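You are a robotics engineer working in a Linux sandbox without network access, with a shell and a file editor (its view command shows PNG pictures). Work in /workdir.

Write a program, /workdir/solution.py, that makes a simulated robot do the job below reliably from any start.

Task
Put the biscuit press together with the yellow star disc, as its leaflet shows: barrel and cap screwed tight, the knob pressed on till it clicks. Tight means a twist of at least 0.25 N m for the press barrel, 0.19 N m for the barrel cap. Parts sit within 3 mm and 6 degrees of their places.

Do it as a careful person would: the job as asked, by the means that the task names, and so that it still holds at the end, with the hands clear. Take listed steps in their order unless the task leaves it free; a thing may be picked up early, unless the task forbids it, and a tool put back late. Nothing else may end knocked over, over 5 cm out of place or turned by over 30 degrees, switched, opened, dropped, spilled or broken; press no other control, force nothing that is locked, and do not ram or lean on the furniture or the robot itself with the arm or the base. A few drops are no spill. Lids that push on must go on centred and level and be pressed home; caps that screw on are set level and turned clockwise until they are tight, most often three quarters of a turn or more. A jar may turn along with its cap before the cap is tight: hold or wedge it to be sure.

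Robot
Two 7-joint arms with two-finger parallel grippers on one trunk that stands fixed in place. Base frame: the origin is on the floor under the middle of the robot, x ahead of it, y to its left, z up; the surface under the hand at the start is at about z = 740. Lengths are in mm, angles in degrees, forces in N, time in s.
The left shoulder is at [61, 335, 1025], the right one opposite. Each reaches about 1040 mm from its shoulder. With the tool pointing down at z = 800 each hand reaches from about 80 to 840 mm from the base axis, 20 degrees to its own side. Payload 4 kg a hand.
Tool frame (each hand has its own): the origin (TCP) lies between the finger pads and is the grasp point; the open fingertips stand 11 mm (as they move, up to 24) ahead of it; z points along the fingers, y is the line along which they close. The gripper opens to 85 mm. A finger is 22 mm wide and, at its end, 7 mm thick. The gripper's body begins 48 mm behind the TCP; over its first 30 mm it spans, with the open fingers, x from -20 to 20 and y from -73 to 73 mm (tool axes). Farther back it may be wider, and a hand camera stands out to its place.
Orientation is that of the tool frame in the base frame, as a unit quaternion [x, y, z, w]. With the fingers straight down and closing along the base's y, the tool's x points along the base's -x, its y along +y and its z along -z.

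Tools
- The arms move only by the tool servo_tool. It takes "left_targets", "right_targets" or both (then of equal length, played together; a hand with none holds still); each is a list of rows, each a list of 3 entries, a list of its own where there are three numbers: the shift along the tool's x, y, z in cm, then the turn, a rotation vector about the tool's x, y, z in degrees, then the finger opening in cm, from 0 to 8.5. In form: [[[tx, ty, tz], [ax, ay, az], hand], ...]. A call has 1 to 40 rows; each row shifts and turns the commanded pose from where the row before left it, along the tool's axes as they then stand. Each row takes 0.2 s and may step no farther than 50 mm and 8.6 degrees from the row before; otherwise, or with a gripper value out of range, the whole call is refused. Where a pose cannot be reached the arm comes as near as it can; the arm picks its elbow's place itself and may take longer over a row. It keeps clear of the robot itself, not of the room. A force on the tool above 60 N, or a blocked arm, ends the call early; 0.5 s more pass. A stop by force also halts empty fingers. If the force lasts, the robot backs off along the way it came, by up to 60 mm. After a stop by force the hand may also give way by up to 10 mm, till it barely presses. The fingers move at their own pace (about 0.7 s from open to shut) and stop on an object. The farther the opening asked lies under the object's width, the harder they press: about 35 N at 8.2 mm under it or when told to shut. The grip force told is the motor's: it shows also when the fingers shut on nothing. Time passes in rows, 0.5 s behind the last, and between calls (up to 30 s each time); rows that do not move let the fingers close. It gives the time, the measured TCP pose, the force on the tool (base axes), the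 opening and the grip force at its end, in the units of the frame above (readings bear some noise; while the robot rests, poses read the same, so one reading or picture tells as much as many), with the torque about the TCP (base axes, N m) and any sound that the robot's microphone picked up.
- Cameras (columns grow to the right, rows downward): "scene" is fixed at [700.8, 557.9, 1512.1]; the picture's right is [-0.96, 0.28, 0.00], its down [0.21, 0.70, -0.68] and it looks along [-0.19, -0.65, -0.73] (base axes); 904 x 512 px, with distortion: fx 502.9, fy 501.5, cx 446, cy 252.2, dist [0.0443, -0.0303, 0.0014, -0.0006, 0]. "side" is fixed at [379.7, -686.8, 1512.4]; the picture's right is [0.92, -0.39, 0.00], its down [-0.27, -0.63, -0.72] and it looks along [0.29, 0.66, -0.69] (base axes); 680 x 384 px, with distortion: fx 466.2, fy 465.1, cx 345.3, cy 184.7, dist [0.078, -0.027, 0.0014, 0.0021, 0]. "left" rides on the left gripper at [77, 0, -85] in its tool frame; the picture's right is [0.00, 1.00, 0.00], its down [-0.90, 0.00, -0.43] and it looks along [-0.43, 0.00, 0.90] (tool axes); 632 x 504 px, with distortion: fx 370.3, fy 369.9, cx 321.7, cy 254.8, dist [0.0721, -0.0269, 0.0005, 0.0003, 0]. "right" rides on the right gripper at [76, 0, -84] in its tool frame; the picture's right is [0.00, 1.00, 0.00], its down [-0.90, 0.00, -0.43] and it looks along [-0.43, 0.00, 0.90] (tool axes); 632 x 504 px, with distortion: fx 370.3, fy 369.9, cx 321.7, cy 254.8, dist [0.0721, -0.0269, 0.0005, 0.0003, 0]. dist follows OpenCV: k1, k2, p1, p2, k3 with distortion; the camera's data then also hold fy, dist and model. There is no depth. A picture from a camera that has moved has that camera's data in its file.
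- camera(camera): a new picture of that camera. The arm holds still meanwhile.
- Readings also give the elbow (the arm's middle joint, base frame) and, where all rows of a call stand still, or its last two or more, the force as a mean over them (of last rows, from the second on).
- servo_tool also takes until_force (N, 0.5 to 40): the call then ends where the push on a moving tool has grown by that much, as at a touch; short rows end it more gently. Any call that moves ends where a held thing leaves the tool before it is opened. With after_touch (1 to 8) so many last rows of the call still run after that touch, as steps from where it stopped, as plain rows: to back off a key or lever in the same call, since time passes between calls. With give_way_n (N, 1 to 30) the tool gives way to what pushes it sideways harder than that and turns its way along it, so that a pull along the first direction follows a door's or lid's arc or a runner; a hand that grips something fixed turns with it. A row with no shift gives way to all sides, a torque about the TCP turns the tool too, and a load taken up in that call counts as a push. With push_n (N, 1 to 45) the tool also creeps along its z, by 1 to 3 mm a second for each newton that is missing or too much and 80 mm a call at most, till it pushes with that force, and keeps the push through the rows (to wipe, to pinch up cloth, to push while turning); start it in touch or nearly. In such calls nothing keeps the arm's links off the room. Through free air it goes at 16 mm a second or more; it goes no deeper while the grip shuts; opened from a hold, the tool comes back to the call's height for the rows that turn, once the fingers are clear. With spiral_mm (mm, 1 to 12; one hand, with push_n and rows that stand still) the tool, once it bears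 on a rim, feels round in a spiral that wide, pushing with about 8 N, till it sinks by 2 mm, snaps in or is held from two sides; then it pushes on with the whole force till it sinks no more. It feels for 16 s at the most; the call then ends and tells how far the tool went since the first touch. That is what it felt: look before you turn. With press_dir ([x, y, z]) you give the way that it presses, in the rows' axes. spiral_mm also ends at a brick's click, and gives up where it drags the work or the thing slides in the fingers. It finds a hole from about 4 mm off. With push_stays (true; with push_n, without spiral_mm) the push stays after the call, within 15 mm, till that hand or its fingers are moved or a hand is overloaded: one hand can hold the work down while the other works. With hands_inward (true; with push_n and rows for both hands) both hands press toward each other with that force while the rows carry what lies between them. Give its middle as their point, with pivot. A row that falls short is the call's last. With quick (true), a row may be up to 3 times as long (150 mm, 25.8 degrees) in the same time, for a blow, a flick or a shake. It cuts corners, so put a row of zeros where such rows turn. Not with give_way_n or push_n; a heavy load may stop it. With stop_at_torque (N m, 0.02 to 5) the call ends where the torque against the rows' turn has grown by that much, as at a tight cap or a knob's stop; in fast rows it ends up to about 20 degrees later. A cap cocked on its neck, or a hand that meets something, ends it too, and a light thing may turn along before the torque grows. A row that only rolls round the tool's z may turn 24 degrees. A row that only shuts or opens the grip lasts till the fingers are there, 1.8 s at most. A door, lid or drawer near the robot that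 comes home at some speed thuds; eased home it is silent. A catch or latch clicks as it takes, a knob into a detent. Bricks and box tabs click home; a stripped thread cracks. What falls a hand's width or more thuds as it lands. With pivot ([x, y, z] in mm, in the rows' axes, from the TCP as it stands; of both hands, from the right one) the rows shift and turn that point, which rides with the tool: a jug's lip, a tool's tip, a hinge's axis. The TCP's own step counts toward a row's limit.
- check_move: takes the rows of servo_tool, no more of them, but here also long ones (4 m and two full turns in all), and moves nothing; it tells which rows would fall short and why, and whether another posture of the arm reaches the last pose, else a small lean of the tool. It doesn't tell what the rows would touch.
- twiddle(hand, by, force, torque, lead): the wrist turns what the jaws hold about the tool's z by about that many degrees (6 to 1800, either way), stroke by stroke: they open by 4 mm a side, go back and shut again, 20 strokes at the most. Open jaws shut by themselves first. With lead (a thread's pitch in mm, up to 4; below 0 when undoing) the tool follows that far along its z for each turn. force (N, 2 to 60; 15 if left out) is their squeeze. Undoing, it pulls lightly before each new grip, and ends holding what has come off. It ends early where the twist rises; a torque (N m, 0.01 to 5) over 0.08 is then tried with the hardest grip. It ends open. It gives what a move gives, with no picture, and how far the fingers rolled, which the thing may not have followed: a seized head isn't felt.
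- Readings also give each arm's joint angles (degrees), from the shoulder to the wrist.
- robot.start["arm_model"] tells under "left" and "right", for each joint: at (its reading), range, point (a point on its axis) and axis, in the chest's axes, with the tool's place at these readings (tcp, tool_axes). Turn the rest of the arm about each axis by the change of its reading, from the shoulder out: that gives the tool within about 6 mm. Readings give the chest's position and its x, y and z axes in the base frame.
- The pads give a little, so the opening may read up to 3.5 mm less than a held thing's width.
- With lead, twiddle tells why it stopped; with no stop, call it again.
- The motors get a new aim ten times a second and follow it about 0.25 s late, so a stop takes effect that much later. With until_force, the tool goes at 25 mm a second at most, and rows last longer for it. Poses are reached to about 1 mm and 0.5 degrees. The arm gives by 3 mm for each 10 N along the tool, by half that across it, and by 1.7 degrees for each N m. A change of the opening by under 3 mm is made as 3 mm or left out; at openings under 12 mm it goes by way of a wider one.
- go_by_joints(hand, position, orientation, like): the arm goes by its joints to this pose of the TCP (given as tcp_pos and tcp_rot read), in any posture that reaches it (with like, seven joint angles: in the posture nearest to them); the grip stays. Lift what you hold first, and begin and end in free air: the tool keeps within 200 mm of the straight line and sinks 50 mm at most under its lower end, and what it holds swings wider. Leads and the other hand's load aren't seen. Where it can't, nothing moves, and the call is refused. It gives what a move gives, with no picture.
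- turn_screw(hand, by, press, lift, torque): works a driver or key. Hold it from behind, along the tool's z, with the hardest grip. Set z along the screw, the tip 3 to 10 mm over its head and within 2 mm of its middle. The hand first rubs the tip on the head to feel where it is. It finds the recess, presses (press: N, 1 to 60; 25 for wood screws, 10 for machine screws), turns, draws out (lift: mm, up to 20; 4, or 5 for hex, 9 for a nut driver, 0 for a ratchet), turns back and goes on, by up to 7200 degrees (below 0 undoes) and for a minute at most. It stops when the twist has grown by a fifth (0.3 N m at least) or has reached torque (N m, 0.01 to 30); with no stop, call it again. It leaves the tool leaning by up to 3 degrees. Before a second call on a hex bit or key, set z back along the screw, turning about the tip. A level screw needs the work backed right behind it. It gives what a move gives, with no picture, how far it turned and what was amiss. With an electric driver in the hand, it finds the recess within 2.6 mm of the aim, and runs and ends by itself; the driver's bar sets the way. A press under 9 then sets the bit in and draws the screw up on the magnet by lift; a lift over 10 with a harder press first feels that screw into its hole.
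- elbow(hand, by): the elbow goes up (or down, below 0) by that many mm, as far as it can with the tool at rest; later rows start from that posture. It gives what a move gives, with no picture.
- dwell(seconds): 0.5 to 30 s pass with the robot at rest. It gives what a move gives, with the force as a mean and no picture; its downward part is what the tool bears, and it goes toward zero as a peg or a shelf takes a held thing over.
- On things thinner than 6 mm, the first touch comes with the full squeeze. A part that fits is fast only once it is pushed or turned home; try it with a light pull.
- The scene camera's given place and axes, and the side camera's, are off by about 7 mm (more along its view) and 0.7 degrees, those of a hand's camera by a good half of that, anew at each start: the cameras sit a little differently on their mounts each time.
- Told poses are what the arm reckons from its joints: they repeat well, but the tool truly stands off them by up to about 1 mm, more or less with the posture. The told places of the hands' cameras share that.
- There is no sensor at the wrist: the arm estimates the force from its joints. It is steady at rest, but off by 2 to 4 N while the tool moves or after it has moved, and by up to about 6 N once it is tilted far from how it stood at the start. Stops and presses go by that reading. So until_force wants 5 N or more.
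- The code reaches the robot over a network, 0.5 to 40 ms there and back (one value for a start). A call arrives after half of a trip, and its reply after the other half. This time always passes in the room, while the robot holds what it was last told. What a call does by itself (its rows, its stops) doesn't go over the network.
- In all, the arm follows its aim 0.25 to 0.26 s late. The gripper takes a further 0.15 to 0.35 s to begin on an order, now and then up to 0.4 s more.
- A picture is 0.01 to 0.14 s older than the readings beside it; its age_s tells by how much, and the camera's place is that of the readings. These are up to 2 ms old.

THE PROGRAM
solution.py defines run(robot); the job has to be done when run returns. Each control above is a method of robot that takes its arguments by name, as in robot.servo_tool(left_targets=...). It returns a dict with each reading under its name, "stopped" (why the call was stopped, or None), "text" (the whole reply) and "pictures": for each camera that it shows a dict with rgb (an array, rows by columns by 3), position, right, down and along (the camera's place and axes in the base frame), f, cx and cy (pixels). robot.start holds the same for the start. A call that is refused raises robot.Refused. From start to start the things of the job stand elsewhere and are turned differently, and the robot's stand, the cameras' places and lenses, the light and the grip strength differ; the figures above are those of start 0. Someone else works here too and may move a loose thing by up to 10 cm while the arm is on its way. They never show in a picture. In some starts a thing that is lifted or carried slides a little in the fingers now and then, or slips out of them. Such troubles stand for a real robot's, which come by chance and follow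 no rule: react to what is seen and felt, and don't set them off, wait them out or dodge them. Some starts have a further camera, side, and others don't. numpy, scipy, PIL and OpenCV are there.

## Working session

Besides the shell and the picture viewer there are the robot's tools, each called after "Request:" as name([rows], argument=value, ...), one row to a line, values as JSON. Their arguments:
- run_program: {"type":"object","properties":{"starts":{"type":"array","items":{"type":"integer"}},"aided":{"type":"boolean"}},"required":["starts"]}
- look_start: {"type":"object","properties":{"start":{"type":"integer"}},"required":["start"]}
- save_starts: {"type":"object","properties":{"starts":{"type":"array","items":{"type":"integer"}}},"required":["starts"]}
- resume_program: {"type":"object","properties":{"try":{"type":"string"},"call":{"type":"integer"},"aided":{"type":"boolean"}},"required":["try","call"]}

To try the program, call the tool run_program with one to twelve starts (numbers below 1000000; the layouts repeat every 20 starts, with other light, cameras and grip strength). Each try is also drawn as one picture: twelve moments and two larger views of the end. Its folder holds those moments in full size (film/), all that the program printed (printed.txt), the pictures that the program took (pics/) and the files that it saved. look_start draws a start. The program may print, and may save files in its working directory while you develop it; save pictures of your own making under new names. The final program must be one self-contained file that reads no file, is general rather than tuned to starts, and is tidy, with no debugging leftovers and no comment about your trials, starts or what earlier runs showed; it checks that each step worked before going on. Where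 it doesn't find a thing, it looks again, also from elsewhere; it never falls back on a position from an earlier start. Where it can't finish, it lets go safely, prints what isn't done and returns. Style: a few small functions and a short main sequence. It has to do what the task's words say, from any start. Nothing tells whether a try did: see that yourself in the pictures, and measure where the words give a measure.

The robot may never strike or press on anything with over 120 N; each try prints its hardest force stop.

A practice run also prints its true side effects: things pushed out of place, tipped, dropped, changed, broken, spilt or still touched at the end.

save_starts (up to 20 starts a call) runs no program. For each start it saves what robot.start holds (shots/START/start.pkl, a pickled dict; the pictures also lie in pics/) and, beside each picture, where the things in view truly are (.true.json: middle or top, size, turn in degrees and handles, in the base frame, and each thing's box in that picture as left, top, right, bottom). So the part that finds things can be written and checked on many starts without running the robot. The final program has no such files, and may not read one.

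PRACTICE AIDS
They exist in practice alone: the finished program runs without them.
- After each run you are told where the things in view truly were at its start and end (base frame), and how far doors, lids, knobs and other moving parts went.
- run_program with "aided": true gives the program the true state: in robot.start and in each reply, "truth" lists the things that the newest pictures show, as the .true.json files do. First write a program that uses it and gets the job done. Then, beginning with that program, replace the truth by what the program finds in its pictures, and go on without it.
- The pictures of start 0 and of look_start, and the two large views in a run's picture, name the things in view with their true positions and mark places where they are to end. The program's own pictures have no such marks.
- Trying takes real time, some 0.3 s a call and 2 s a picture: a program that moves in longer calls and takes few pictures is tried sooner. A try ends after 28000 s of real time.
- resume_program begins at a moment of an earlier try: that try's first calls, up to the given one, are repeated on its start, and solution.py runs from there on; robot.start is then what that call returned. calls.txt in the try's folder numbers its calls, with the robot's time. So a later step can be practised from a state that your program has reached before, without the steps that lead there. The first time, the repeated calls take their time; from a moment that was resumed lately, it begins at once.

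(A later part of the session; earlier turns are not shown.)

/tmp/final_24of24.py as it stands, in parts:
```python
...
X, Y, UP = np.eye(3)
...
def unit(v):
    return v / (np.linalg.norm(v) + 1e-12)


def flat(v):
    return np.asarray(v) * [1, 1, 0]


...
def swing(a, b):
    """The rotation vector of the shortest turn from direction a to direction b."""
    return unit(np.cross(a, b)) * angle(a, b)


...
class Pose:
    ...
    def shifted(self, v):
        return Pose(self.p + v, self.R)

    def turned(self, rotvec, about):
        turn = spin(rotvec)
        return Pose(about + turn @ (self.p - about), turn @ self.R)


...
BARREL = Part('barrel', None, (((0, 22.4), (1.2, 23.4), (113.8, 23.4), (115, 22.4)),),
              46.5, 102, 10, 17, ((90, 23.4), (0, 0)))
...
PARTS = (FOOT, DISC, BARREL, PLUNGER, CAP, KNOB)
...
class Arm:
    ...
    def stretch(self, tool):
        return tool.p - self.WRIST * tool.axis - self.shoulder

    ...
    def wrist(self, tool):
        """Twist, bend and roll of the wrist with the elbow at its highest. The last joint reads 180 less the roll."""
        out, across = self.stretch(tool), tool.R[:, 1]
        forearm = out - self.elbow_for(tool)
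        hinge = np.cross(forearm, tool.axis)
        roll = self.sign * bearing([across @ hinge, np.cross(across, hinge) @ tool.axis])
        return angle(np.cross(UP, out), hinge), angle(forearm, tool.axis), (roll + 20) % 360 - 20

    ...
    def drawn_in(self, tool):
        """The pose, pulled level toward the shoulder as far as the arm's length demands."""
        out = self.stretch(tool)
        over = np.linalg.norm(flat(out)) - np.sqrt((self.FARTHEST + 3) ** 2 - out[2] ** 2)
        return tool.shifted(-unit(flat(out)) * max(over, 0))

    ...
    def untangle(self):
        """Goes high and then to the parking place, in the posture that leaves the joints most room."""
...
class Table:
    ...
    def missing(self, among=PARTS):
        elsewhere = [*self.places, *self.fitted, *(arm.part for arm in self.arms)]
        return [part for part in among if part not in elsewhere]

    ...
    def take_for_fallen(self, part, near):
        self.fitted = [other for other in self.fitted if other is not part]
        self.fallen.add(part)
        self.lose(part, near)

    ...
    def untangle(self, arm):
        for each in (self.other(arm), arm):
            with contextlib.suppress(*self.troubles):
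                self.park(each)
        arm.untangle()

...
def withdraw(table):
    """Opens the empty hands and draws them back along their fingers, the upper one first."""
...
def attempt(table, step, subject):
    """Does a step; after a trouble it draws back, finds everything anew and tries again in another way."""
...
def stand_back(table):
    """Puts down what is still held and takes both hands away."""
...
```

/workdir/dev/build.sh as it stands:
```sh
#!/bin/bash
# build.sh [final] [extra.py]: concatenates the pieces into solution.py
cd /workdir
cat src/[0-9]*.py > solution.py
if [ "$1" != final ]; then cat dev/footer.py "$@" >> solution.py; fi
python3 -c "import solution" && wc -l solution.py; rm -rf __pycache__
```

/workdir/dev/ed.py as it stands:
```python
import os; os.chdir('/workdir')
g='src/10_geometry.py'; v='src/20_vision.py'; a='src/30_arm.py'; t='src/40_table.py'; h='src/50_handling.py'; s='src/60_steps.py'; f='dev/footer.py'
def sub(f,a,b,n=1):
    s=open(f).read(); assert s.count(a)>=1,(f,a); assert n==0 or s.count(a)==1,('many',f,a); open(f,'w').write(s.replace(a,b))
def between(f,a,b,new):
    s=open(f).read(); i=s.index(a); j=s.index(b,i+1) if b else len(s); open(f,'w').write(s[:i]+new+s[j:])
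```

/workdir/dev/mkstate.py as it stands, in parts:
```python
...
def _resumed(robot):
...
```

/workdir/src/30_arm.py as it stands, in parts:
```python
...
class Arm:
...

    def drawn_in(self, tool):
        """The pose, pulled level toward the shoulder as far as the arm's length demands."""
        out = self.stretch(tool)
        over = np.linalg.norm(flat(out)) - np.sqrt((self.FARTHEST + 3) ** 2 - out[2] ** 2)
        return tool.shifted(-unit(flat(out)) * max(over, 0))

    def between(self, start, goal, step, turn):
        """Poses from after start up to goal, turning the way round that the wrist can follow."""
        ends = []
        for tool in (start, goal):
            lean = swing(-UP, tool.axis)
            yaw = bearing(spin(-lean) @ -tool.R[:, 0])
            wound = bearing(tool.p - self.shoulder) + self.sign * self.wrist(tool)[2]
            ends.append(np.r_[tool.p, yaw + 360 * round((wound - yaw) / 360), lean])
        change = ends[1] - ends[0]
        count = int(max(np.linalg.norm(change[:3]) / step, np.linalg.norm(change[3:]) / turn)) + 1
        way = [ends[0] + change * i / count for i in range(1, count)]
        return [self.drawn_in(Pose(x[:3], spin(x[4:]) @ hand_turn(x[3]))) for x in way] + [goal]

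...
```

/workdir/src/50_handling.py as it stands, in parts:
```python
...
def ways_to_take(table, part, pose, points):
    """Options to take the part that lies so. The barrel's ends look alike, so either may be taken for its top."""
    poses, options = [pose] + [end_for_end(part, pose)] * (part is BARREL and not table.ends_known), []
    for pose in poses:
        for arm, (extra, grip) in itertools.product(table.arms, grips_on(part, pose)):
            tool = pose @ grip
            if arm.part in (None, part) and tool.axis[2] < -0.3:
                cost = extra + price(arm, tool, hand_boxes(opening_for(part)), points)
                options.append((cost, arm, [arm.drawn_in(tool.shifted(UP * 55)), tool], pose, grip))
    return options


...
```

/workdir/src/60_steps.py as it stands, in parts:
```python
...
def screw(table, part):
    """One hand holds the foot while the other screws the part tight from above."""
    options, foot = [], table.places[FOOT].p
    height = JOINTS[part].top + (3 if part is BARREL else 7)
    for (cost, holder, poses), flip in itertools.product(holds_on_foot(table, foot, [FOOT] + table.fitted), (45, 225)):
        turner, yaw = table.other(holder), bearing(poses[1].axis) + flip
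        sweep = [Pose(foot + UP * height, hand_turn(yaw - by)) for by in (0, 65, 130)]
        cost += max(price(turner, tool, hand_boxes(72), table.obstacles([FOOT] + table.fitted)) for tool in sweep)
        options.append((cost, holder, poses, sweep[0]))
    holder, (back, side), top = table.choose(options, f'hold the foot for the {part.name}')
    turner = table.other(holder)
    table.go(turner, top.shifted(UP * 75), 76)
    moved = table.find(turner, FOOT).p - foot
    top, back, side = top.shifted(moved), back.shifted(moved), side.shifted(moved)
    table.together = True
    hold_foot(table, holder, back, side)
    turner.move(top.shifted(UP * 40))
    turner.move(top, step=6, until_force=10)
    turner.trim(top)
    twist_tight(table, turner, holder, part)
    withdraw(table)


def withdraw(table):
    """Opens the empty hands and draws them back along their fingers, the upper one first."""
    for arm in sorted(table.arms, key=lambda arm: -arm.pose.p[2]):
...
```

Request:
run_program(starts=[400,403,406,410,415], aided=true)

```text
start 400: the program ran to its end; ended at 318 s after 195 calls; force stops 0; side effects: none; picture: runs/065_start400/film.png
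truly, at the start (base frame, mm): biscuit press foot middle [582.0, -317.0, 752.0], turned -86.0 degrees; yellow star disc middle [625.0, -225.0, 761.0], turned 90.0 degrees; press plunger middle [691.0, 64.0, 813.0], turned -171.0 degrees; press barrel middle [503.0, -102.0, 763.0], turned 157.0 degrees; barrel cap middle [651.0, 244.0, 750.0], turned 109.0 degrees; plunger knob middle [511.0, 40.0, 754.0], turned 77.0 degrees; pink flower disc middle [547.0, -225.0, 761.0], turned 90.0 degrees; disc rest middle [625.0, -225.0, 749.0], turned -180.0 degrees; pressing block middle [530.0, 385.0, 752.0], turned 90.0 degrees; green clover disc middle [703.0, -225.0, 761.0], turned 90.0 degrees; pressing block middle [620.0, 385.0, 752.0], turned 90.0 degrees; biscuit press leaflet middle [845.0, -260.0, 873.0], turned -89.0 degrees; thrust collar middle [705.0, 385.0, 744.0], turned 90.0 degrees; carton leaflet middle [886.0, 180.0, 873.0], turned 90.0 degrees; strainer plate middle [540.0, 490.0, 748.0], turned 90.0 degrees; pressing plate middle [660.0, 490.0, 753.0], turned 90.0 degrees
truly, at the end (base frame, mm): biscuit press foot middle [394.0, 4.0, 752.0], turned -59.0 degrees; yellow star disc middle [394.0, 6.0, 754.0], turned 77.0 degrees; press plunger middle [691.0, 64.0, 813.0], turned -171.0 degrees; press barrel middle [394.0, 4.0, 819.0], turned -131.0 degrees; barrel cap middle [651.0, 244.0, 750.0], turned 109.0 degrees; plunger knob middle [511.0, 40.0, 754.0], turned 77.0 degrees; strainer plate middle [540.0, 490.0, 748.0], turned 90.0 degrees; pressing block middle [530.0, 385.0, 752.0], turned 90.0 degrees; pressing block middle [620.0, 385.0, 752.0], turned 90.0 degrees; pressing plate middle [660.0, 490.0, 753.0], turned 90.0 degrees; pink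 flower disc middle [547.0, -225.0, 761.0], turned 90.0 degrees; thrust collar middle [705.0, 385.0, 744.0], turned 90.0 degrees; disc rest middle [625.0, -225.0, 749.0], turned -180.0 degrees
Trouble: the barrel does not meet the thread, so its other end goes down.
hold falsified by 55
Trouble: the barrel had swung down in the fingers.

t=318 calls=195 views=36 cpu=40

start 403: the program ran to its end; ended at 331 s after 205 calls; force stops 0; side effects: none; picture: runs/065_start403/film.png
truly, at the start (base frame, mm): biscuit press foot middle [668.0, -209.0, 752.0], turned 10.0 degrees; yellow star disc middle [599.0, -376.0, 761.0], turned 71.0 degrees; press plunger middle [671.0, -125.0, 813.0], turned 48.0 degrees; press barrel middle [637.0, 103.0, 763.0], turned -17.0 degrees; barrel cap middle [756.0, -211.0, 750.0], turned 110.0 degrees; plunger knob middle [519.0, -75.0, 754.0], turned 37.0 degrees; pink flower disc middle [526.0, -350.0, 761.0], turned 71.0 degrees; disc rest middle [599.0, -376.0, 749.0], turned 161.0 degrees; green clover disc middle [673.0, -402.0, 761.0], turned 71.0 degrees; pressing block middle [580.0, 285.0, 752.0], turned 90.0 degrees; pressing block middle [670.0, 285.0, 752.0], turned 90.0 degrees
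truly, at the end (base frame, mm): biscuit press foot middle [418.0, 19.0, 752.0], turned 60.0 degrees; yellow star disc middle [418.0, 18.0, 754.0], turned 140.0 degrees; press plunger middle [671.0, -125.0, 813.0], turned 48.0 degrees; press barrel middle [418.0, 19.0, 819.0], turned -111.0 degrees; barrel cap middle [756.0, -211.0, 750.0], turned 110.0 degrees; plunger knob middle [485.0, -8.0, 754.0], turned 35.0 degrees; pink flower disc middle [526.0, -350.0, 761.0], turned 71.0 degrees; strainer plate middle [590.0, 390.0, 748.0], turned 90.0 degrees; disc rest middle [599.0, -376.0, 749.0], turned 161.0 degrees; green clover disc middle [673.0, -402.0, 761.0], turned 71.0 degrees; pressing block middle [580.0, 285.0, 752.0], turned 90.0 degrees; pressing plate middle [710.0, 390.0, 753.0], turned 90.0 degrees; pressing block middle [670.0, 285.0, 752.0], turned 90.0 degrees
Trouble: the barrel does not meet the thread, so its other end goes down.
hold falsified by 55
Trouble: the barrel had swung down in the fingers.

t=331 calls=205 views=36 cpu=41

start 406: the program ran to its end; ended at 425 s after 275 calls; force stops 0; side effects: none; picture: runs/065_start406/film.png
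truly, at the start (base frame, mm): biscuit press foot middle [609.0, 11.0, 752.0], turned 109.0 degrees; yellow star disc middle [620.0, -213.0, 761.0], turned 122.0 degrees; press plunger middle [497.0, -17.0, 813.0], turned 99.0 degrees; press barrel middle [746.0, -57.0, 763.0], turned -68.0 degrees; barrel cap middle [523.0, 157.0, 750.0], turned 176.0 degrees; plunger knob middle [630.0, -62.0, 754.0], turned -98.0 degrees; pressing block middle [530.0, 335.0, 752.0], turned 90.0 degrees; pressing block middle [620.0, 335.0, 752.0], turned 90.0 degrees; strainer plate middle [540.0, 440.0, 748.0], turned 90.0 degrees; pink flower disc middle [554.0, -254.0, 761.0], turned 122.0 degrees; thrust collar middle [705.0, 335.0, 744.0], turned 90.0 degrees; disc rest middle [620.0, -213.0, 749.0], turned -148.0 degrees; pressing plate middle [660.0, 440.0, 753.0], turned 90.0 degrees; green clover disc middle [686.0, -172.0, 761.0], turned 122.0 degrees
truly, at the end (base frame, mm): biscuit press foot middle [596.0, 57.0, 752.0], turned 91.0 degrees; yellow star disc middle [595.0, 58.0, 754.0], turned 136.0 degrees; press plunger middle [497.0, -17.0, 813.0], turned 99.0 degrees; press barrel middle [596.0, 57.0, 819.0], turned -117.0 degrees; barrel cap middle [523.0, 157.0, 750.0], turned 176.0 degrees; plunger knob middle [630.0, -62.0, 754.0], turned -98.0 degrees; strainer plate middle [540.0, 440.0, 748.0], turned 90.0 degrees; pressing block middle [530.0, 335.0, 752.0], turned 90.0 degrees; pressing plate middle [660.0, 440.0, 753.0], turned 90.0 degrees; pressing block middle [620.0, 335.0, 752.0], turned 90.0 degrees; pink flower disc middle [554.0, -254.0, 761.0], turned 122.0 degrees; thrust collar middle [705.0, 335.0, 744.0], turned 90.0 degrees; disc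 rest middle [620.0, -213.0, 749.0], turned -148.0 degrees
Trouble: the views of the foot do not agree.
Trouble: the barrel does not meet the thread, so its other end goes down.
hold falsified by 35
Trouble: the knob is no longer where it was.

t=425 calls=275 views=50 cpu=52

start 410: the program ran to its end; ended at 519 s after 522 calls; force stops 0; side effects: none; picture: runs/065_start410/film.png
truly, at the start (base frame, mm): biscuit press foot middle [622.0, -110.0, 752.0], turned -165.0 degrees; yellow star disc middle [657.0, -386.0, 761.0], turned 101.0 degrees; press plunger middle [754.0, -38.0, 813.0], turned -16.0 degrees; press barrel middle [583.0, -243.0, 763.0], turned -18.0 degrees; barrel cap middle [611.0, 68.0, 750.0], turned -96.0 degrees; plunger knob middle [699.0, -167.0, 754.0], turned -148.0 degrees; pressing block middle [580.0, 235.0, 752.0], turned 90.0 degrees; pressing block middle [670.0, 235.0, 752.0], turned 90.0 degrees; strainer plate middle [590.0, 340.0, 748.0], turned 90.0 degrees; thrust collar middle [755.0, 235.0, 744.0], turned 90.0 degrees; pressing plate middle [710.0, 340.0, 753.0], turned 90.0 degrees; pink flower disc middle [580.0, -401.0, 761.0], turned 101.0 degrees; disc rest middle [657.0, -386.0, 749.0], turned -169.0 degrees; green clover disc middle [733.0, -371.0, 761.0], turned 101.0 degrees
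truly, at the end (base frame, mm): biscuit press foot middle [400.0, -4.0, 752.0], turned 139.0 degrees; yellow star disc middle [400.0, -3.0, 754.0], turned 86.0 degrees; press plunger middle [754.0, -38.0, 813.0], turned -16.0 degrees; press barrel middle [468.0, -218.0, 764.0], turned -105.0 degrees; barrel cap middle [611.0, 68.0, 750.0], turned -96.0 degrees; plunger knob middle [699.0, -167.0, 754.0], turned -148.0 degrees; pink flower disc middle [580.0, -401.0, 761.0], turned 101.0 degrees; disc rest middle [657.0, -386.0, 749.0], turned -169.0 degrees; green clover disc middle [733.0, -371.0, 761.0], turned 101.0 degrees; strainer plate middle [590.0, 340.0, 748.0], turned 90.0 degrees; biscuit press leaflet middle [912.0, -446.0, 873.0], turned -89.0 degrees; pressing block middle [580.0, 235.0, 752.0], turned 90.0 degrees; pressing plate middle [710.0, 340.0, 753.0], turned 90.0 degrees; pressing block middle [670.0, 235.0, 752.0], turned 90.0 degrees
Trouble: the yellow disc slipped out of the fingers.
Trouble: the yellow disc slipped out of the fingers.
Trouble: the disc had fallen onto the foot.
Trouble: the barrel does not meet the thread, so its other end goes down.
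hold falsified by 55
Trouble: the barrel slipped out of the fingers.
Trouble: the barrel is not between the fingers.
Trouble: the barrel slipped out of the fingers.
Trouble: the barrel slipped out of the fingers.
Trouble: there is no way to look over the table.
Trouble: there is no way to look over the table.
Trouble: there is no way to look over the table.
Trouble: there is no way to look over the table.
Trouble: there is no way to look over the table.
Trouble: there is no way to look over the table.
Trouble: there is no way to look over the table.
Trouble: there is no way to look over the table.
Trouble: there is no way to look over the table.
Trouble: there is no way to look over the table.
Not done: barrel, plunger, cap, knob.
t=519 calls=522 views=64 cpu=79

start 415: the program ran to its end; ended at 433 s after 274 calls; force stops 0; side effects: none; picture: runs/065_start415/film.png
truly, at the start (base frame, mm): biscuit press foot middle [635.0, 23.0, 752.0], turned 68.0 degrees; yellow star disc middle [614.0, -368.0, 761.0], turned 66.0 degrees; press plunger middle [764.0, -122.0, 813.0], turned -178.0 degrees; press barrel middle [620.0, -151.0, 763.0], turned -37.0 degrees; barrel cap middle [507.0, -159.0, 750.0], turned 81.0 degrees; plunger knob middle [523.0, 51.0, 754.0], turned 121.0 degrees; pink flower disc middle [543.0, -336.0, 761.0], turned 66.0 degrees; disc rest middle [614.0, -368.0, 749.0], turned 156.0 degrees; green clover disc middle [686.0, -399.0, 761.0], turned 66.0 degrees; pressing block middle [580.0, 285.0, 752.0], turned 90.0 degrees; pressing block middle [670.0, 285.0, 752.0], turned 90.0 degrees; strainer plate middle [590.0, 390.0, 748.0], turned 90.0 degrees
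truly, at the end (base frame, mm): biscuit press foot middle [395.0, -4.0, 752.0], turned 109.0 degrees; yellow star disc middle [396.0, -5.0, 754.0], turned 131.0 degrees; press plunger middle [764.0, -122.0, 813.0], turned -178.0 degrees; press barrel middle [395.0, -4.0, 819.0], turned -17.0 degrees; barrel cap middle [507.0, -159.0, 750.0], turned 81.0 degrees; plunger knob middle [523.0, 51.0, 754.0], turned 121.0 degrees; pink flower disc middle [543.0, -336.0, 761.0], turned 66.0 degrees; strainer plate middle [590.0, 390.0, 748.0], turned 90.0 degrees; disc rest middle [614.0, -368.0, 749.0], turned 156.0 degrees; pressing block middle [580.0, 285.0, 752.0], turned 90.0 degrees; green clover disc middle [686.0, -399.0, 761.0], turned 66.0 degrees; pressing plate middle [710.0, 390.0, 753.0], turned 90.0 degrees; pressing block middle [670.0, 285.0, 752.0], turned 90.0 degrees
hold falsified by 55
Trouble: the barrel is no longer where it was.
Trouble: the barrel is nowhere to be seen.
Trouble: the barrel is not in the press.
Trouble: the barrel does not meet the thread, so its other end goes down.

t=433 calls=274 views=52 cpu=50
```

```bash
cd /workdir; c(){ sed -e 's/ F \[[^]]*\]//' -e 's/  */ /g' -e 's/ lies on the row.*//' -e 's/; the commanded.*//' | cut -c1-$1; }; grep -B14 -m1 'no way to look' runs/065_start410/log.txt | tail -4 | c 230; echo ...; n=$(grep -n -m1 'no way to look' runs/065_start410/log.txt | cut -d: -f1); head -$n runs/065_start410/log.txt | grep -v 'check' | tail -12 | c 200; echo; head -$n runs/065_start410/log.txt | grep check | tail -16 | sed 's/.*check //' | cut -c1-150 | sort | uniq -c | sort -rn | head -5; echo; grep -h ' \. L ' runs/065_start410/log.txt | tail -1 | c 200;  tail -8 runs/065_start410/log.txt | c 200
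```

```text
 488.8 c345 check r right hand would fall short: row 1, 2, 3, 4 (row 1: joint 6 at its end (1 is at the shoulder); short by 49.0 mm and 1.0 degrees; another posture of the arm reaches the last pose)
 488.8 c346 check r right hand would fall short: row 1, 2, 3, 4 (row 1: joint 6 at its end (1 is at the shoulder); short by 49.0 mm and 1.0 degrees; another posture of the arm reaches the last pose)
 488.8 c347 check r right hand would fall short: row 1, 2, 3, 4 (row 1: joint 6 at its end (1 is at the shoulder); short by 49.0 mm and 1.0 degrees; another posture of the arm reaches the last pose)
 488.8 c347 TROUBLE in choose there is no way to look over the table
...
 481.9 c325 = see barrel [ 410.5 -201.3 23.6] score 0.79 share 1.00 err [-1.7 0.5 -1.6] true [468.0, -216.0, 764.0] tilt 90 yaw -104.0
 483.7 c326 . R servo 1 [ 517.1 -228.5 29.8] yaw -14 lean 43.4 w 46.9 J [ 3 71 -4 50 -10 100 162] ez 419 
 484.4 c327 . R servo 1 [ 517.1 -228.5 29.8] yaw -14 lean 43.4 w 46.9 J [ 3 71 -4 50 -10 100 162] ez 419 
 485.5 c328 . R servo 3 [ 516.9 -227.9 55.4] yaw -14 lean 43.4 w 41.5 J [ 3 69 -4 51 -10 102 162] ez 436 
 485.5 c328 TROUBLE in pick the barrel slipped out of the fingers
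 485.5 c328 > withdraw 
 485.5 c328 = lose LOST barrel [ 410.3 -201. 0. ]
 486.6 c329 . R servo 1 [ 516.4 -228.7 54.6] yaw -14 lean 43.4 w 56.1 J [ 3 69 -4 51 -9 101 162] ez 435 
 487.3 c330 . R servo 1 [ 516.5 -228.7 54.8] yaw -14 lean 43.4 w 56.1 J [ 3 69 -4 51 -9 101 162] ez 436 
 488.8 c331 . R servo 5 [ 559.4 -239. 101.9] yaw -14 lean 43.2 w 56.1 J [ 2 73 -5 32 -9 116 160] ez 407 
 488.8 c331 > survey 
 488.8 c347 TROUBLE in choose there is no way to look over the table

     11 r right hand would fall short: row 1, 2, 3, 4 (row 1: joint 6 at its end (1 is at the shoulder); short by 49.0 mm and 1.0 degrees; another posture of 
      3 r right hand would fall short: row 1, 2, 3, 4, 5 (row 1: joint 6 at its end (1 is at the shoulder); short by 49.0 mm and 1.0 degrees; another posture 
      2 r right hand would fall short: row 1, 2, 3 (row 1: joint 6 at its end (1 is at the shoulder); short by 49.0 mm and 1.0 degrees; another posture of the

 102.2 c54 . L servo 17 [439.3 500.3 274.4] yaw 120 lean 0.4 w 85.3 J [-13 17 15 93 -5 71 89] ez 687 
 515.4 c517 check r right hand would fall short: row 1, 2, 3, 4, 5 (row 1: joint 6 at its end (1 is at the shoulder); short by 88.0 mm and 1.0 degrees; another posture of the arm reaches the last pose
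 515.4 c518 check r right hand would fall short: row 1, 2, 3 (row 1: joint 6 at its end (1 is at the shoulder); short by 88.0 mm and 1.0 degrees; another posture of the arm reaches the last pose)
 515.4 c518 TROUBLE in choose there is no way to look over the table
 515.4 c518 > withdraw 
 516.9 c519 . R servo 1 [ 572. -253. 153.1] yaw -15 lean 39.5 w 84.0 J [ -2 69 -17 31 -1 118 156] ez 437 
 517.6 c520 . R servo 1 [ 572. -253.1 153.1] yaw -15 lean 39.5 w 84.0 J [ -2 69 -17 31 -1 118 156] ez 437 
 518.3 c521 . R servo 4 [ 572.9 -255.1 158. ] yaw -15 lean 38.9 w 84.0 J [ -3 68 -17 31 -1 117 156] ez 442 right hand out of reach, approached as far as the arm can: row 1 (row 1: joint 6 at its end (
 519.0 c522 . R servo 20 [ 572.9 -255.1 164.2] yaw -15 lean 38.9 w 84.0 J [ -3 68 -17 31 -1 118 156] ez 444 right hand out of reach, approached as far as the arm can: row 1 (row 1: joint 6 at its end 
```

```bash
cd /workdir; c(){ sed -e 's/ F \[[^]]*\]//' -e 's/ J \[.*ez [0-9]*//' -e 's/  */ /g' -e 's/ lies on the row.*//' -e 's/; the commanded.*//' | cut -c1-$1; }; grep -B22 -m1 'TROUBLE.*no longer' runs/065_start415/log.txt | grep -v 'check\|choose' | c 190; grep 'survey .*ax\|LOST\|TROUBLE' runs/065_start415/log.txt | c 260 | tail -7; echo; grep -B3 -A3 'LOST knob' runs/065_start406/log.txt | c 200
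```

```text
 156.5 c98 view 22 right
 156.5 c98 = see barrel [ 665.1 -185.1 23.4] score 0.98 share 0.69 err [-1.1 0.3 0.4] true [620.0, -151.0, 763.0] tilt 90 yaw -37.0
 158.0 c99 . R servo 1 [ 640.7 -167.2 34.9] yaw 143 lean 0.1 w 46.8 
 158.7 c100 . R servo 1 [ 640.7 -167.2 34.9] yaw 143 lean 0.1 w 46.8 
 159.8 c101 . R servo 3 [ 640.7 -167.2 59. ] yaw 143 lean 0.1 w 46.8 
 159.8 c101 > set_down right
 162.9 c103 . R servo 12 [505.7 -42.7 66.6] yaw 160 lean 34.8 w 46.8 
 162.9 c104 view 23 right
 162.9 c104 > measure_hold 
 162.9 c104 = measure_hold barrel moved [-6.8 -1. 1.1] (underside [ 7.7 -0.7 -11.3]) turned [-0.1 10.7 0.1] scores 0.57 0.46 0.62 0.34 0.41 0.43 0.52 0.34 0.34 0.35 0.29 0.24 0.22 0.20 err [
 164.3 c105 . R servo 3 [500.7 -41.2 53.4] yaw 160 lean 45.9 w 46.8 
 166.7 c106 . R servo 18 {'until_force': 6} [501. -41.3 45.7] yaw 160 lean 45.9 w 46.8 stopped in row 9 (right hand): force
 168.0 c107 . R servo 12 {'until_force': 6} [501. -41.4 45.7] yaw 160 lean 45.9 w 46.8 stopped in row 4 (right hand): force
 169.1 c108 . R servo 1 [501. -41.4 45.7] yaw 160 lean 45.9 w 70.8 
 169.8 c109 . R servo 1 [501.1 -41.4 45.7] yaw 160 lean 45.9 w 70.8 
 171.2 c110 . R servo 4 [500.5 -40.9 90.8] yaw 160 lean 45.9 w 70.8 
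 171.2 c110 > pick barrel
 176.9 c112 . R servo 24 [501.1 -33.6 165.3] yaw -94 lean 35.1 w 73.6 
 176.9 c113 view 24 right
 176.9 c113 = lose LOST barrel [500.5 -40.2 0. ]
 176.9 c113 TROUBLE in see the barrel is no longer where it was
 176.9 c113 = lose LOST barrel [500.5 -40.2 0. ]
 176.9 c113 TROUBLE in see the barrel is no longer where it was
 266.8 c163 TROUBLE in survey the barrel is nowhere to be seen
 281.3 c171 = lose LOST barrel [396.4 -4.5 0. ]
 281.3 c171 TROUBLE in fit_part the barrel is not in the press
 294.5 c183 = survey cap [ 504.4 -160.3 -0. ] ax [0. 0. 1.]; plunger [ 762.2 -122.4 0. ] ax [0. 0. 1.]; knob [521.3 49.6 0. ] ax [0. 0. 1.]; foot [396. -4.5 0. ] ax [0. 0. 1.]; barrel [506.9 -41.1 20. ] ax [-0.9 0.3 0.3] clutter 406
 334.0 c212 TROUBLE in fit_part the barrel does not meet the thread, so its other end goes down

 386.7 c251 = choose feel the press price 4 of 42/48
 389.0 c252 . L servo 8 [595.4 56.8 196. ] yaw 60 lean 0.4 w 61.2 
 389.0 c253 view 46 left
 389.0 c253 = lose LOST knob [624.2 -61.3 -0. ]
 389.0 c253 TROUBLE in see the knob is no longer where it was
 389.0 c253 > withdraw 
 391.0 c254 . L servo 1 [595.2 56.2 195.9] yaw 60 lean 0.2 w 75.1 
```

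```bash
cd /workdir/dev; python3 - <<'E'
from ed import *
between(a,'    def drawn_in(self, tool):','    def between(self','''    def eased(self, tool):
        """The pose, pulled toward the shoulder and righted as far as the arm's length and the wrist's bend demand."""
        for _ in range(20):
            out = self.stretch(tool)
            over = np.linalg.norm(flat(out)) - np.sqrt((self.FARTHEST + 3) ** 2 - out[2] ** 2)
            nearer = tool.shifted(-unit(flat(out)) * max(over, 0))
            if self.wrist(nearer)[1] < 113:
                break
            tool = tool.turned(swing(tool.axis, -UP) / 15, tool.p)
        return nearer

''')
for x in (a,t,h,s): sub(x,'.drawn_in(','.eased(',0)
E
cd ..; grep -n 'drawn_in' src/*.py dev/footer.py; cat dev/mkstate.py dev/exp_a.py; cut -c1-200 dev/exp_state.py | head -20
```

```text
"""mkstate.py RUN CALL [RUN CALL ...]: writes exp_state.py, which lets run() go on from these calls."""
import sys,pickle,numpy as np
S={}
for run,call in zip(sys.argv[1::2],map(int,sys.argv[2::2])):
    V=[e for e in pickle.load(open(f'/workdir/runs/{run}/views.pkl','rb')) if e['call']<=call]
    t=float([l for l in open(f'/workdir/runs/{run}/calls.txt') if l.split()[0]==str(call)][0].split()[1])
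    L=lambda x:[np.array(a).tolist() for a in x]
    arms={s:[dict(table=float(e['table']),error=L(e['error']),mount=L(e['mount'])) for e in V if e['side']==s][-1] for s in('left','right')}
    S[t]=dict(arms=arms,places={k:L(q) for k,q in V[-1]['places'].items()},fitted=V[-1]['fitted'])
open('exp_state.py','w').write('_S=%r\n'%S+'''
def _resumed(robot):
    s=_S[min(_S,key=lambda t:abs(t-robot.start['time']))]; by={p.name:p for p in PARTS}; P=lambda q:Pose(q[0],np.array(q[1]))
    pic=dict(rgb=np.zeros((504,632,3),np.uint8)+9,right=X,down=Y,along=UP,position=[0,0,0],f=370,cx=316,cy=252)
    robot.start=dict(robot.start,pictures=dict(left=pic,right=pic))
    table=Table(robot); table.first_views=[]
    for arm in table.arms:
        a=s['arms'][arm.side]; arm.table=a['table']; arm.camera_error=P(a['error']); arm.mount=P(a['mount']); arm.camera_doubt=0; arm.asked=min(arm.opening,85)
    table.places={by[k]:P(q) for k,q in s['places'].items()}; table.fitted=[by[k] for k in s['fitted']]; table.site=table.places[FOOT]
    return table
def _truth(arm):
    arm.look(); print([(t['name'][:6],t['centre'],t['tilt'],t['yaw']) for t in _D.truth if t['name'] in('yellow star disc','biscuit press foot')])
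''')
def _run(robot):
    table=_resumed(robot)
    attempt(table,fit_part,DISC)
    _truth(table.arms[0])
_S={239.4: {'arms': {'left': {'table': 739.5999999999999, 'error': [[-5.222487022126385, -1.5146793539653114, -5.070241333671739], [[0.9999902935927598, -0.004193499902896964, 0.001351768778477771], [

def _resumed(robot):
    s=_S[min(_S,key=lambda t:abs(t-robot.start['time']))]; by={p.name:p for p in PARTS}; P=lambda q:Pose(q[0],np.array(q[1]))
    pic=dict(rgb=np.zeros((504,632,3),np.uint8)+9,right=X,down=Y,along=UP,position=[0,0,0],f=370,cx=316,cy=252)
    robot.start=dict(robot.start,pictures=dict(left=pic,right=pic))
    table=Table(robot); table.first_views=[]
    for arm in table.arms:
        a=s['arms'][arm.side]; arm.table=a['table']; arm.camera_error=P(a['error']); arm.mount=P(a['mount']); arm.camera_doubt=0; arm.asked=min(arm.opening,85)
    table.places={by[k]:P(q) for k,q in s['places'].items()}; table.fitted=[by[k] for k in s['fitted']]; table.site=table.places[FOOT]
    return table
def _truth(arm):
    arm.look(); print([(t['name'][:6],t['centre'],t['tilt'],t['yaw']) for t in _D.truth if t['name'] in('yellow star disc','biscuit press foot')])
```

```bash
cd /workdir/dev; python3 - <<'E'
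from ed import *
sub(s,'''                withdraw(table)
            if table.missing(table.needed):''','''                withdraw(table)
            if turn % 6 == 5 and not any(arm.part for arm in table.arms):
                for arm in table.arms:
                    table.untangle(arm)
            if table.missing(table.needed):''')
E
python3 mkstate.py 065_start410 328; cat > exp_a.py <<'E'
def _run(robot):
    table=_resumed(robot)
    table.take_for_fallen(BARREL,table.places[BARREL].p)
    withdraw(table)
    for part in PARTS[2:]: attempt(table,fit_part,part)
    stand_back(table)
E
cd ..; dev/build.sh dev/exp_state.py dev/exp_a.py
```

```text
1597 solution.py
```

Request:
resume_program(try="065_start410", call=328, aided=true)

```text
start 410: the program ran to its end; ended at 996 s after 288 calls; force stops 0; side effects: none; picture: runs/066_start410/film.png
truly, at the start (base frame, mm): biscuit press foot middle [622.0, -110.0, 752.0], turned -165.0 degrees; yellow star disc middle [657.0, -386.0, 761.0], turned 101.0 degrees; press plunger middle [754.0, -38.0, 813.0], turned -16.0 degrees; press barrel middle [583.0, -243.0, 763.0], turned -18.0 degrees; barrel cap middle [611.0, 68.0, 750.0], turned -96.0 degrees; plunger knob middle [699.0, -167.0, 754.0], turned -148.0 degrees; pressing block middle [580.0, 235.0, 752.0], turned 90.0 degrees; pressing block middle [670.0, 235.0, 752.0], turned 90.0 degrees; strainer plate middle [590.0, 340.0, 748.0], turned 90.0 degrees; thrust collar middle [755.0, 235.0, 744.0], turned 90.0 degrees; pressing plate middle [710.0, 340.0, 753.0], turned 90.0 degrees; pink flower disc middle [580.0, -401.0, 761.0], turned 101.0 degrees; disc rest middle [657.0, -386.0, 749.0], turned -169.0 degrees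; green clover disc middle [733.0, -371.0, 761.0], turned 101.0 degrees
truly, at the end (base frame, mm): biscuit press foot middle [400.0, -6.0, 752.0], turned 139.0 degrees; yellow star disc middle [400.0, -7.0, 754.0], turned 87.0 degrees; press plunger middle [400.0, -6.0, 830.0], turned -135.0 degrees; press barrel middle [400.0, -6.0, 814.0], turned 88.0 degrees; barrel cap middle [400.0, -6.0, 872.0], turned -122.0 degrees; plunger knob middle [400.0, -6.0, 909.0], turned -122.0 degrees; pink flower disc middle [580.0, -401.0, 761.0], turned 101.0 degrees; strainer plate middle [590.0, 340.0, 748.0], turned 90.0 degrees; disc rest middle [657.0, -386.0, 749.0], turned -169.0 degrees; pressing block middle [580.0, 235.0, 752.0], turned 90.0 degrees; green clover disc middle [733.0, -371.0, 761.0], turned 101.0 degrees; pressing plate middle [710.0, 340.0, 753.0], turned 90.0 degrees; pressing block middle [670.0, 235.0, 752.0], turned 90.0 degrees
Trouble: the barrel slipped out of the fingers.
t=996 calls=288 views=34 cpu=21
```

```bash
cd /workdir; cp -r src /tmp/src_066; dev/build.sh
```

```text
1578 solution.py
```

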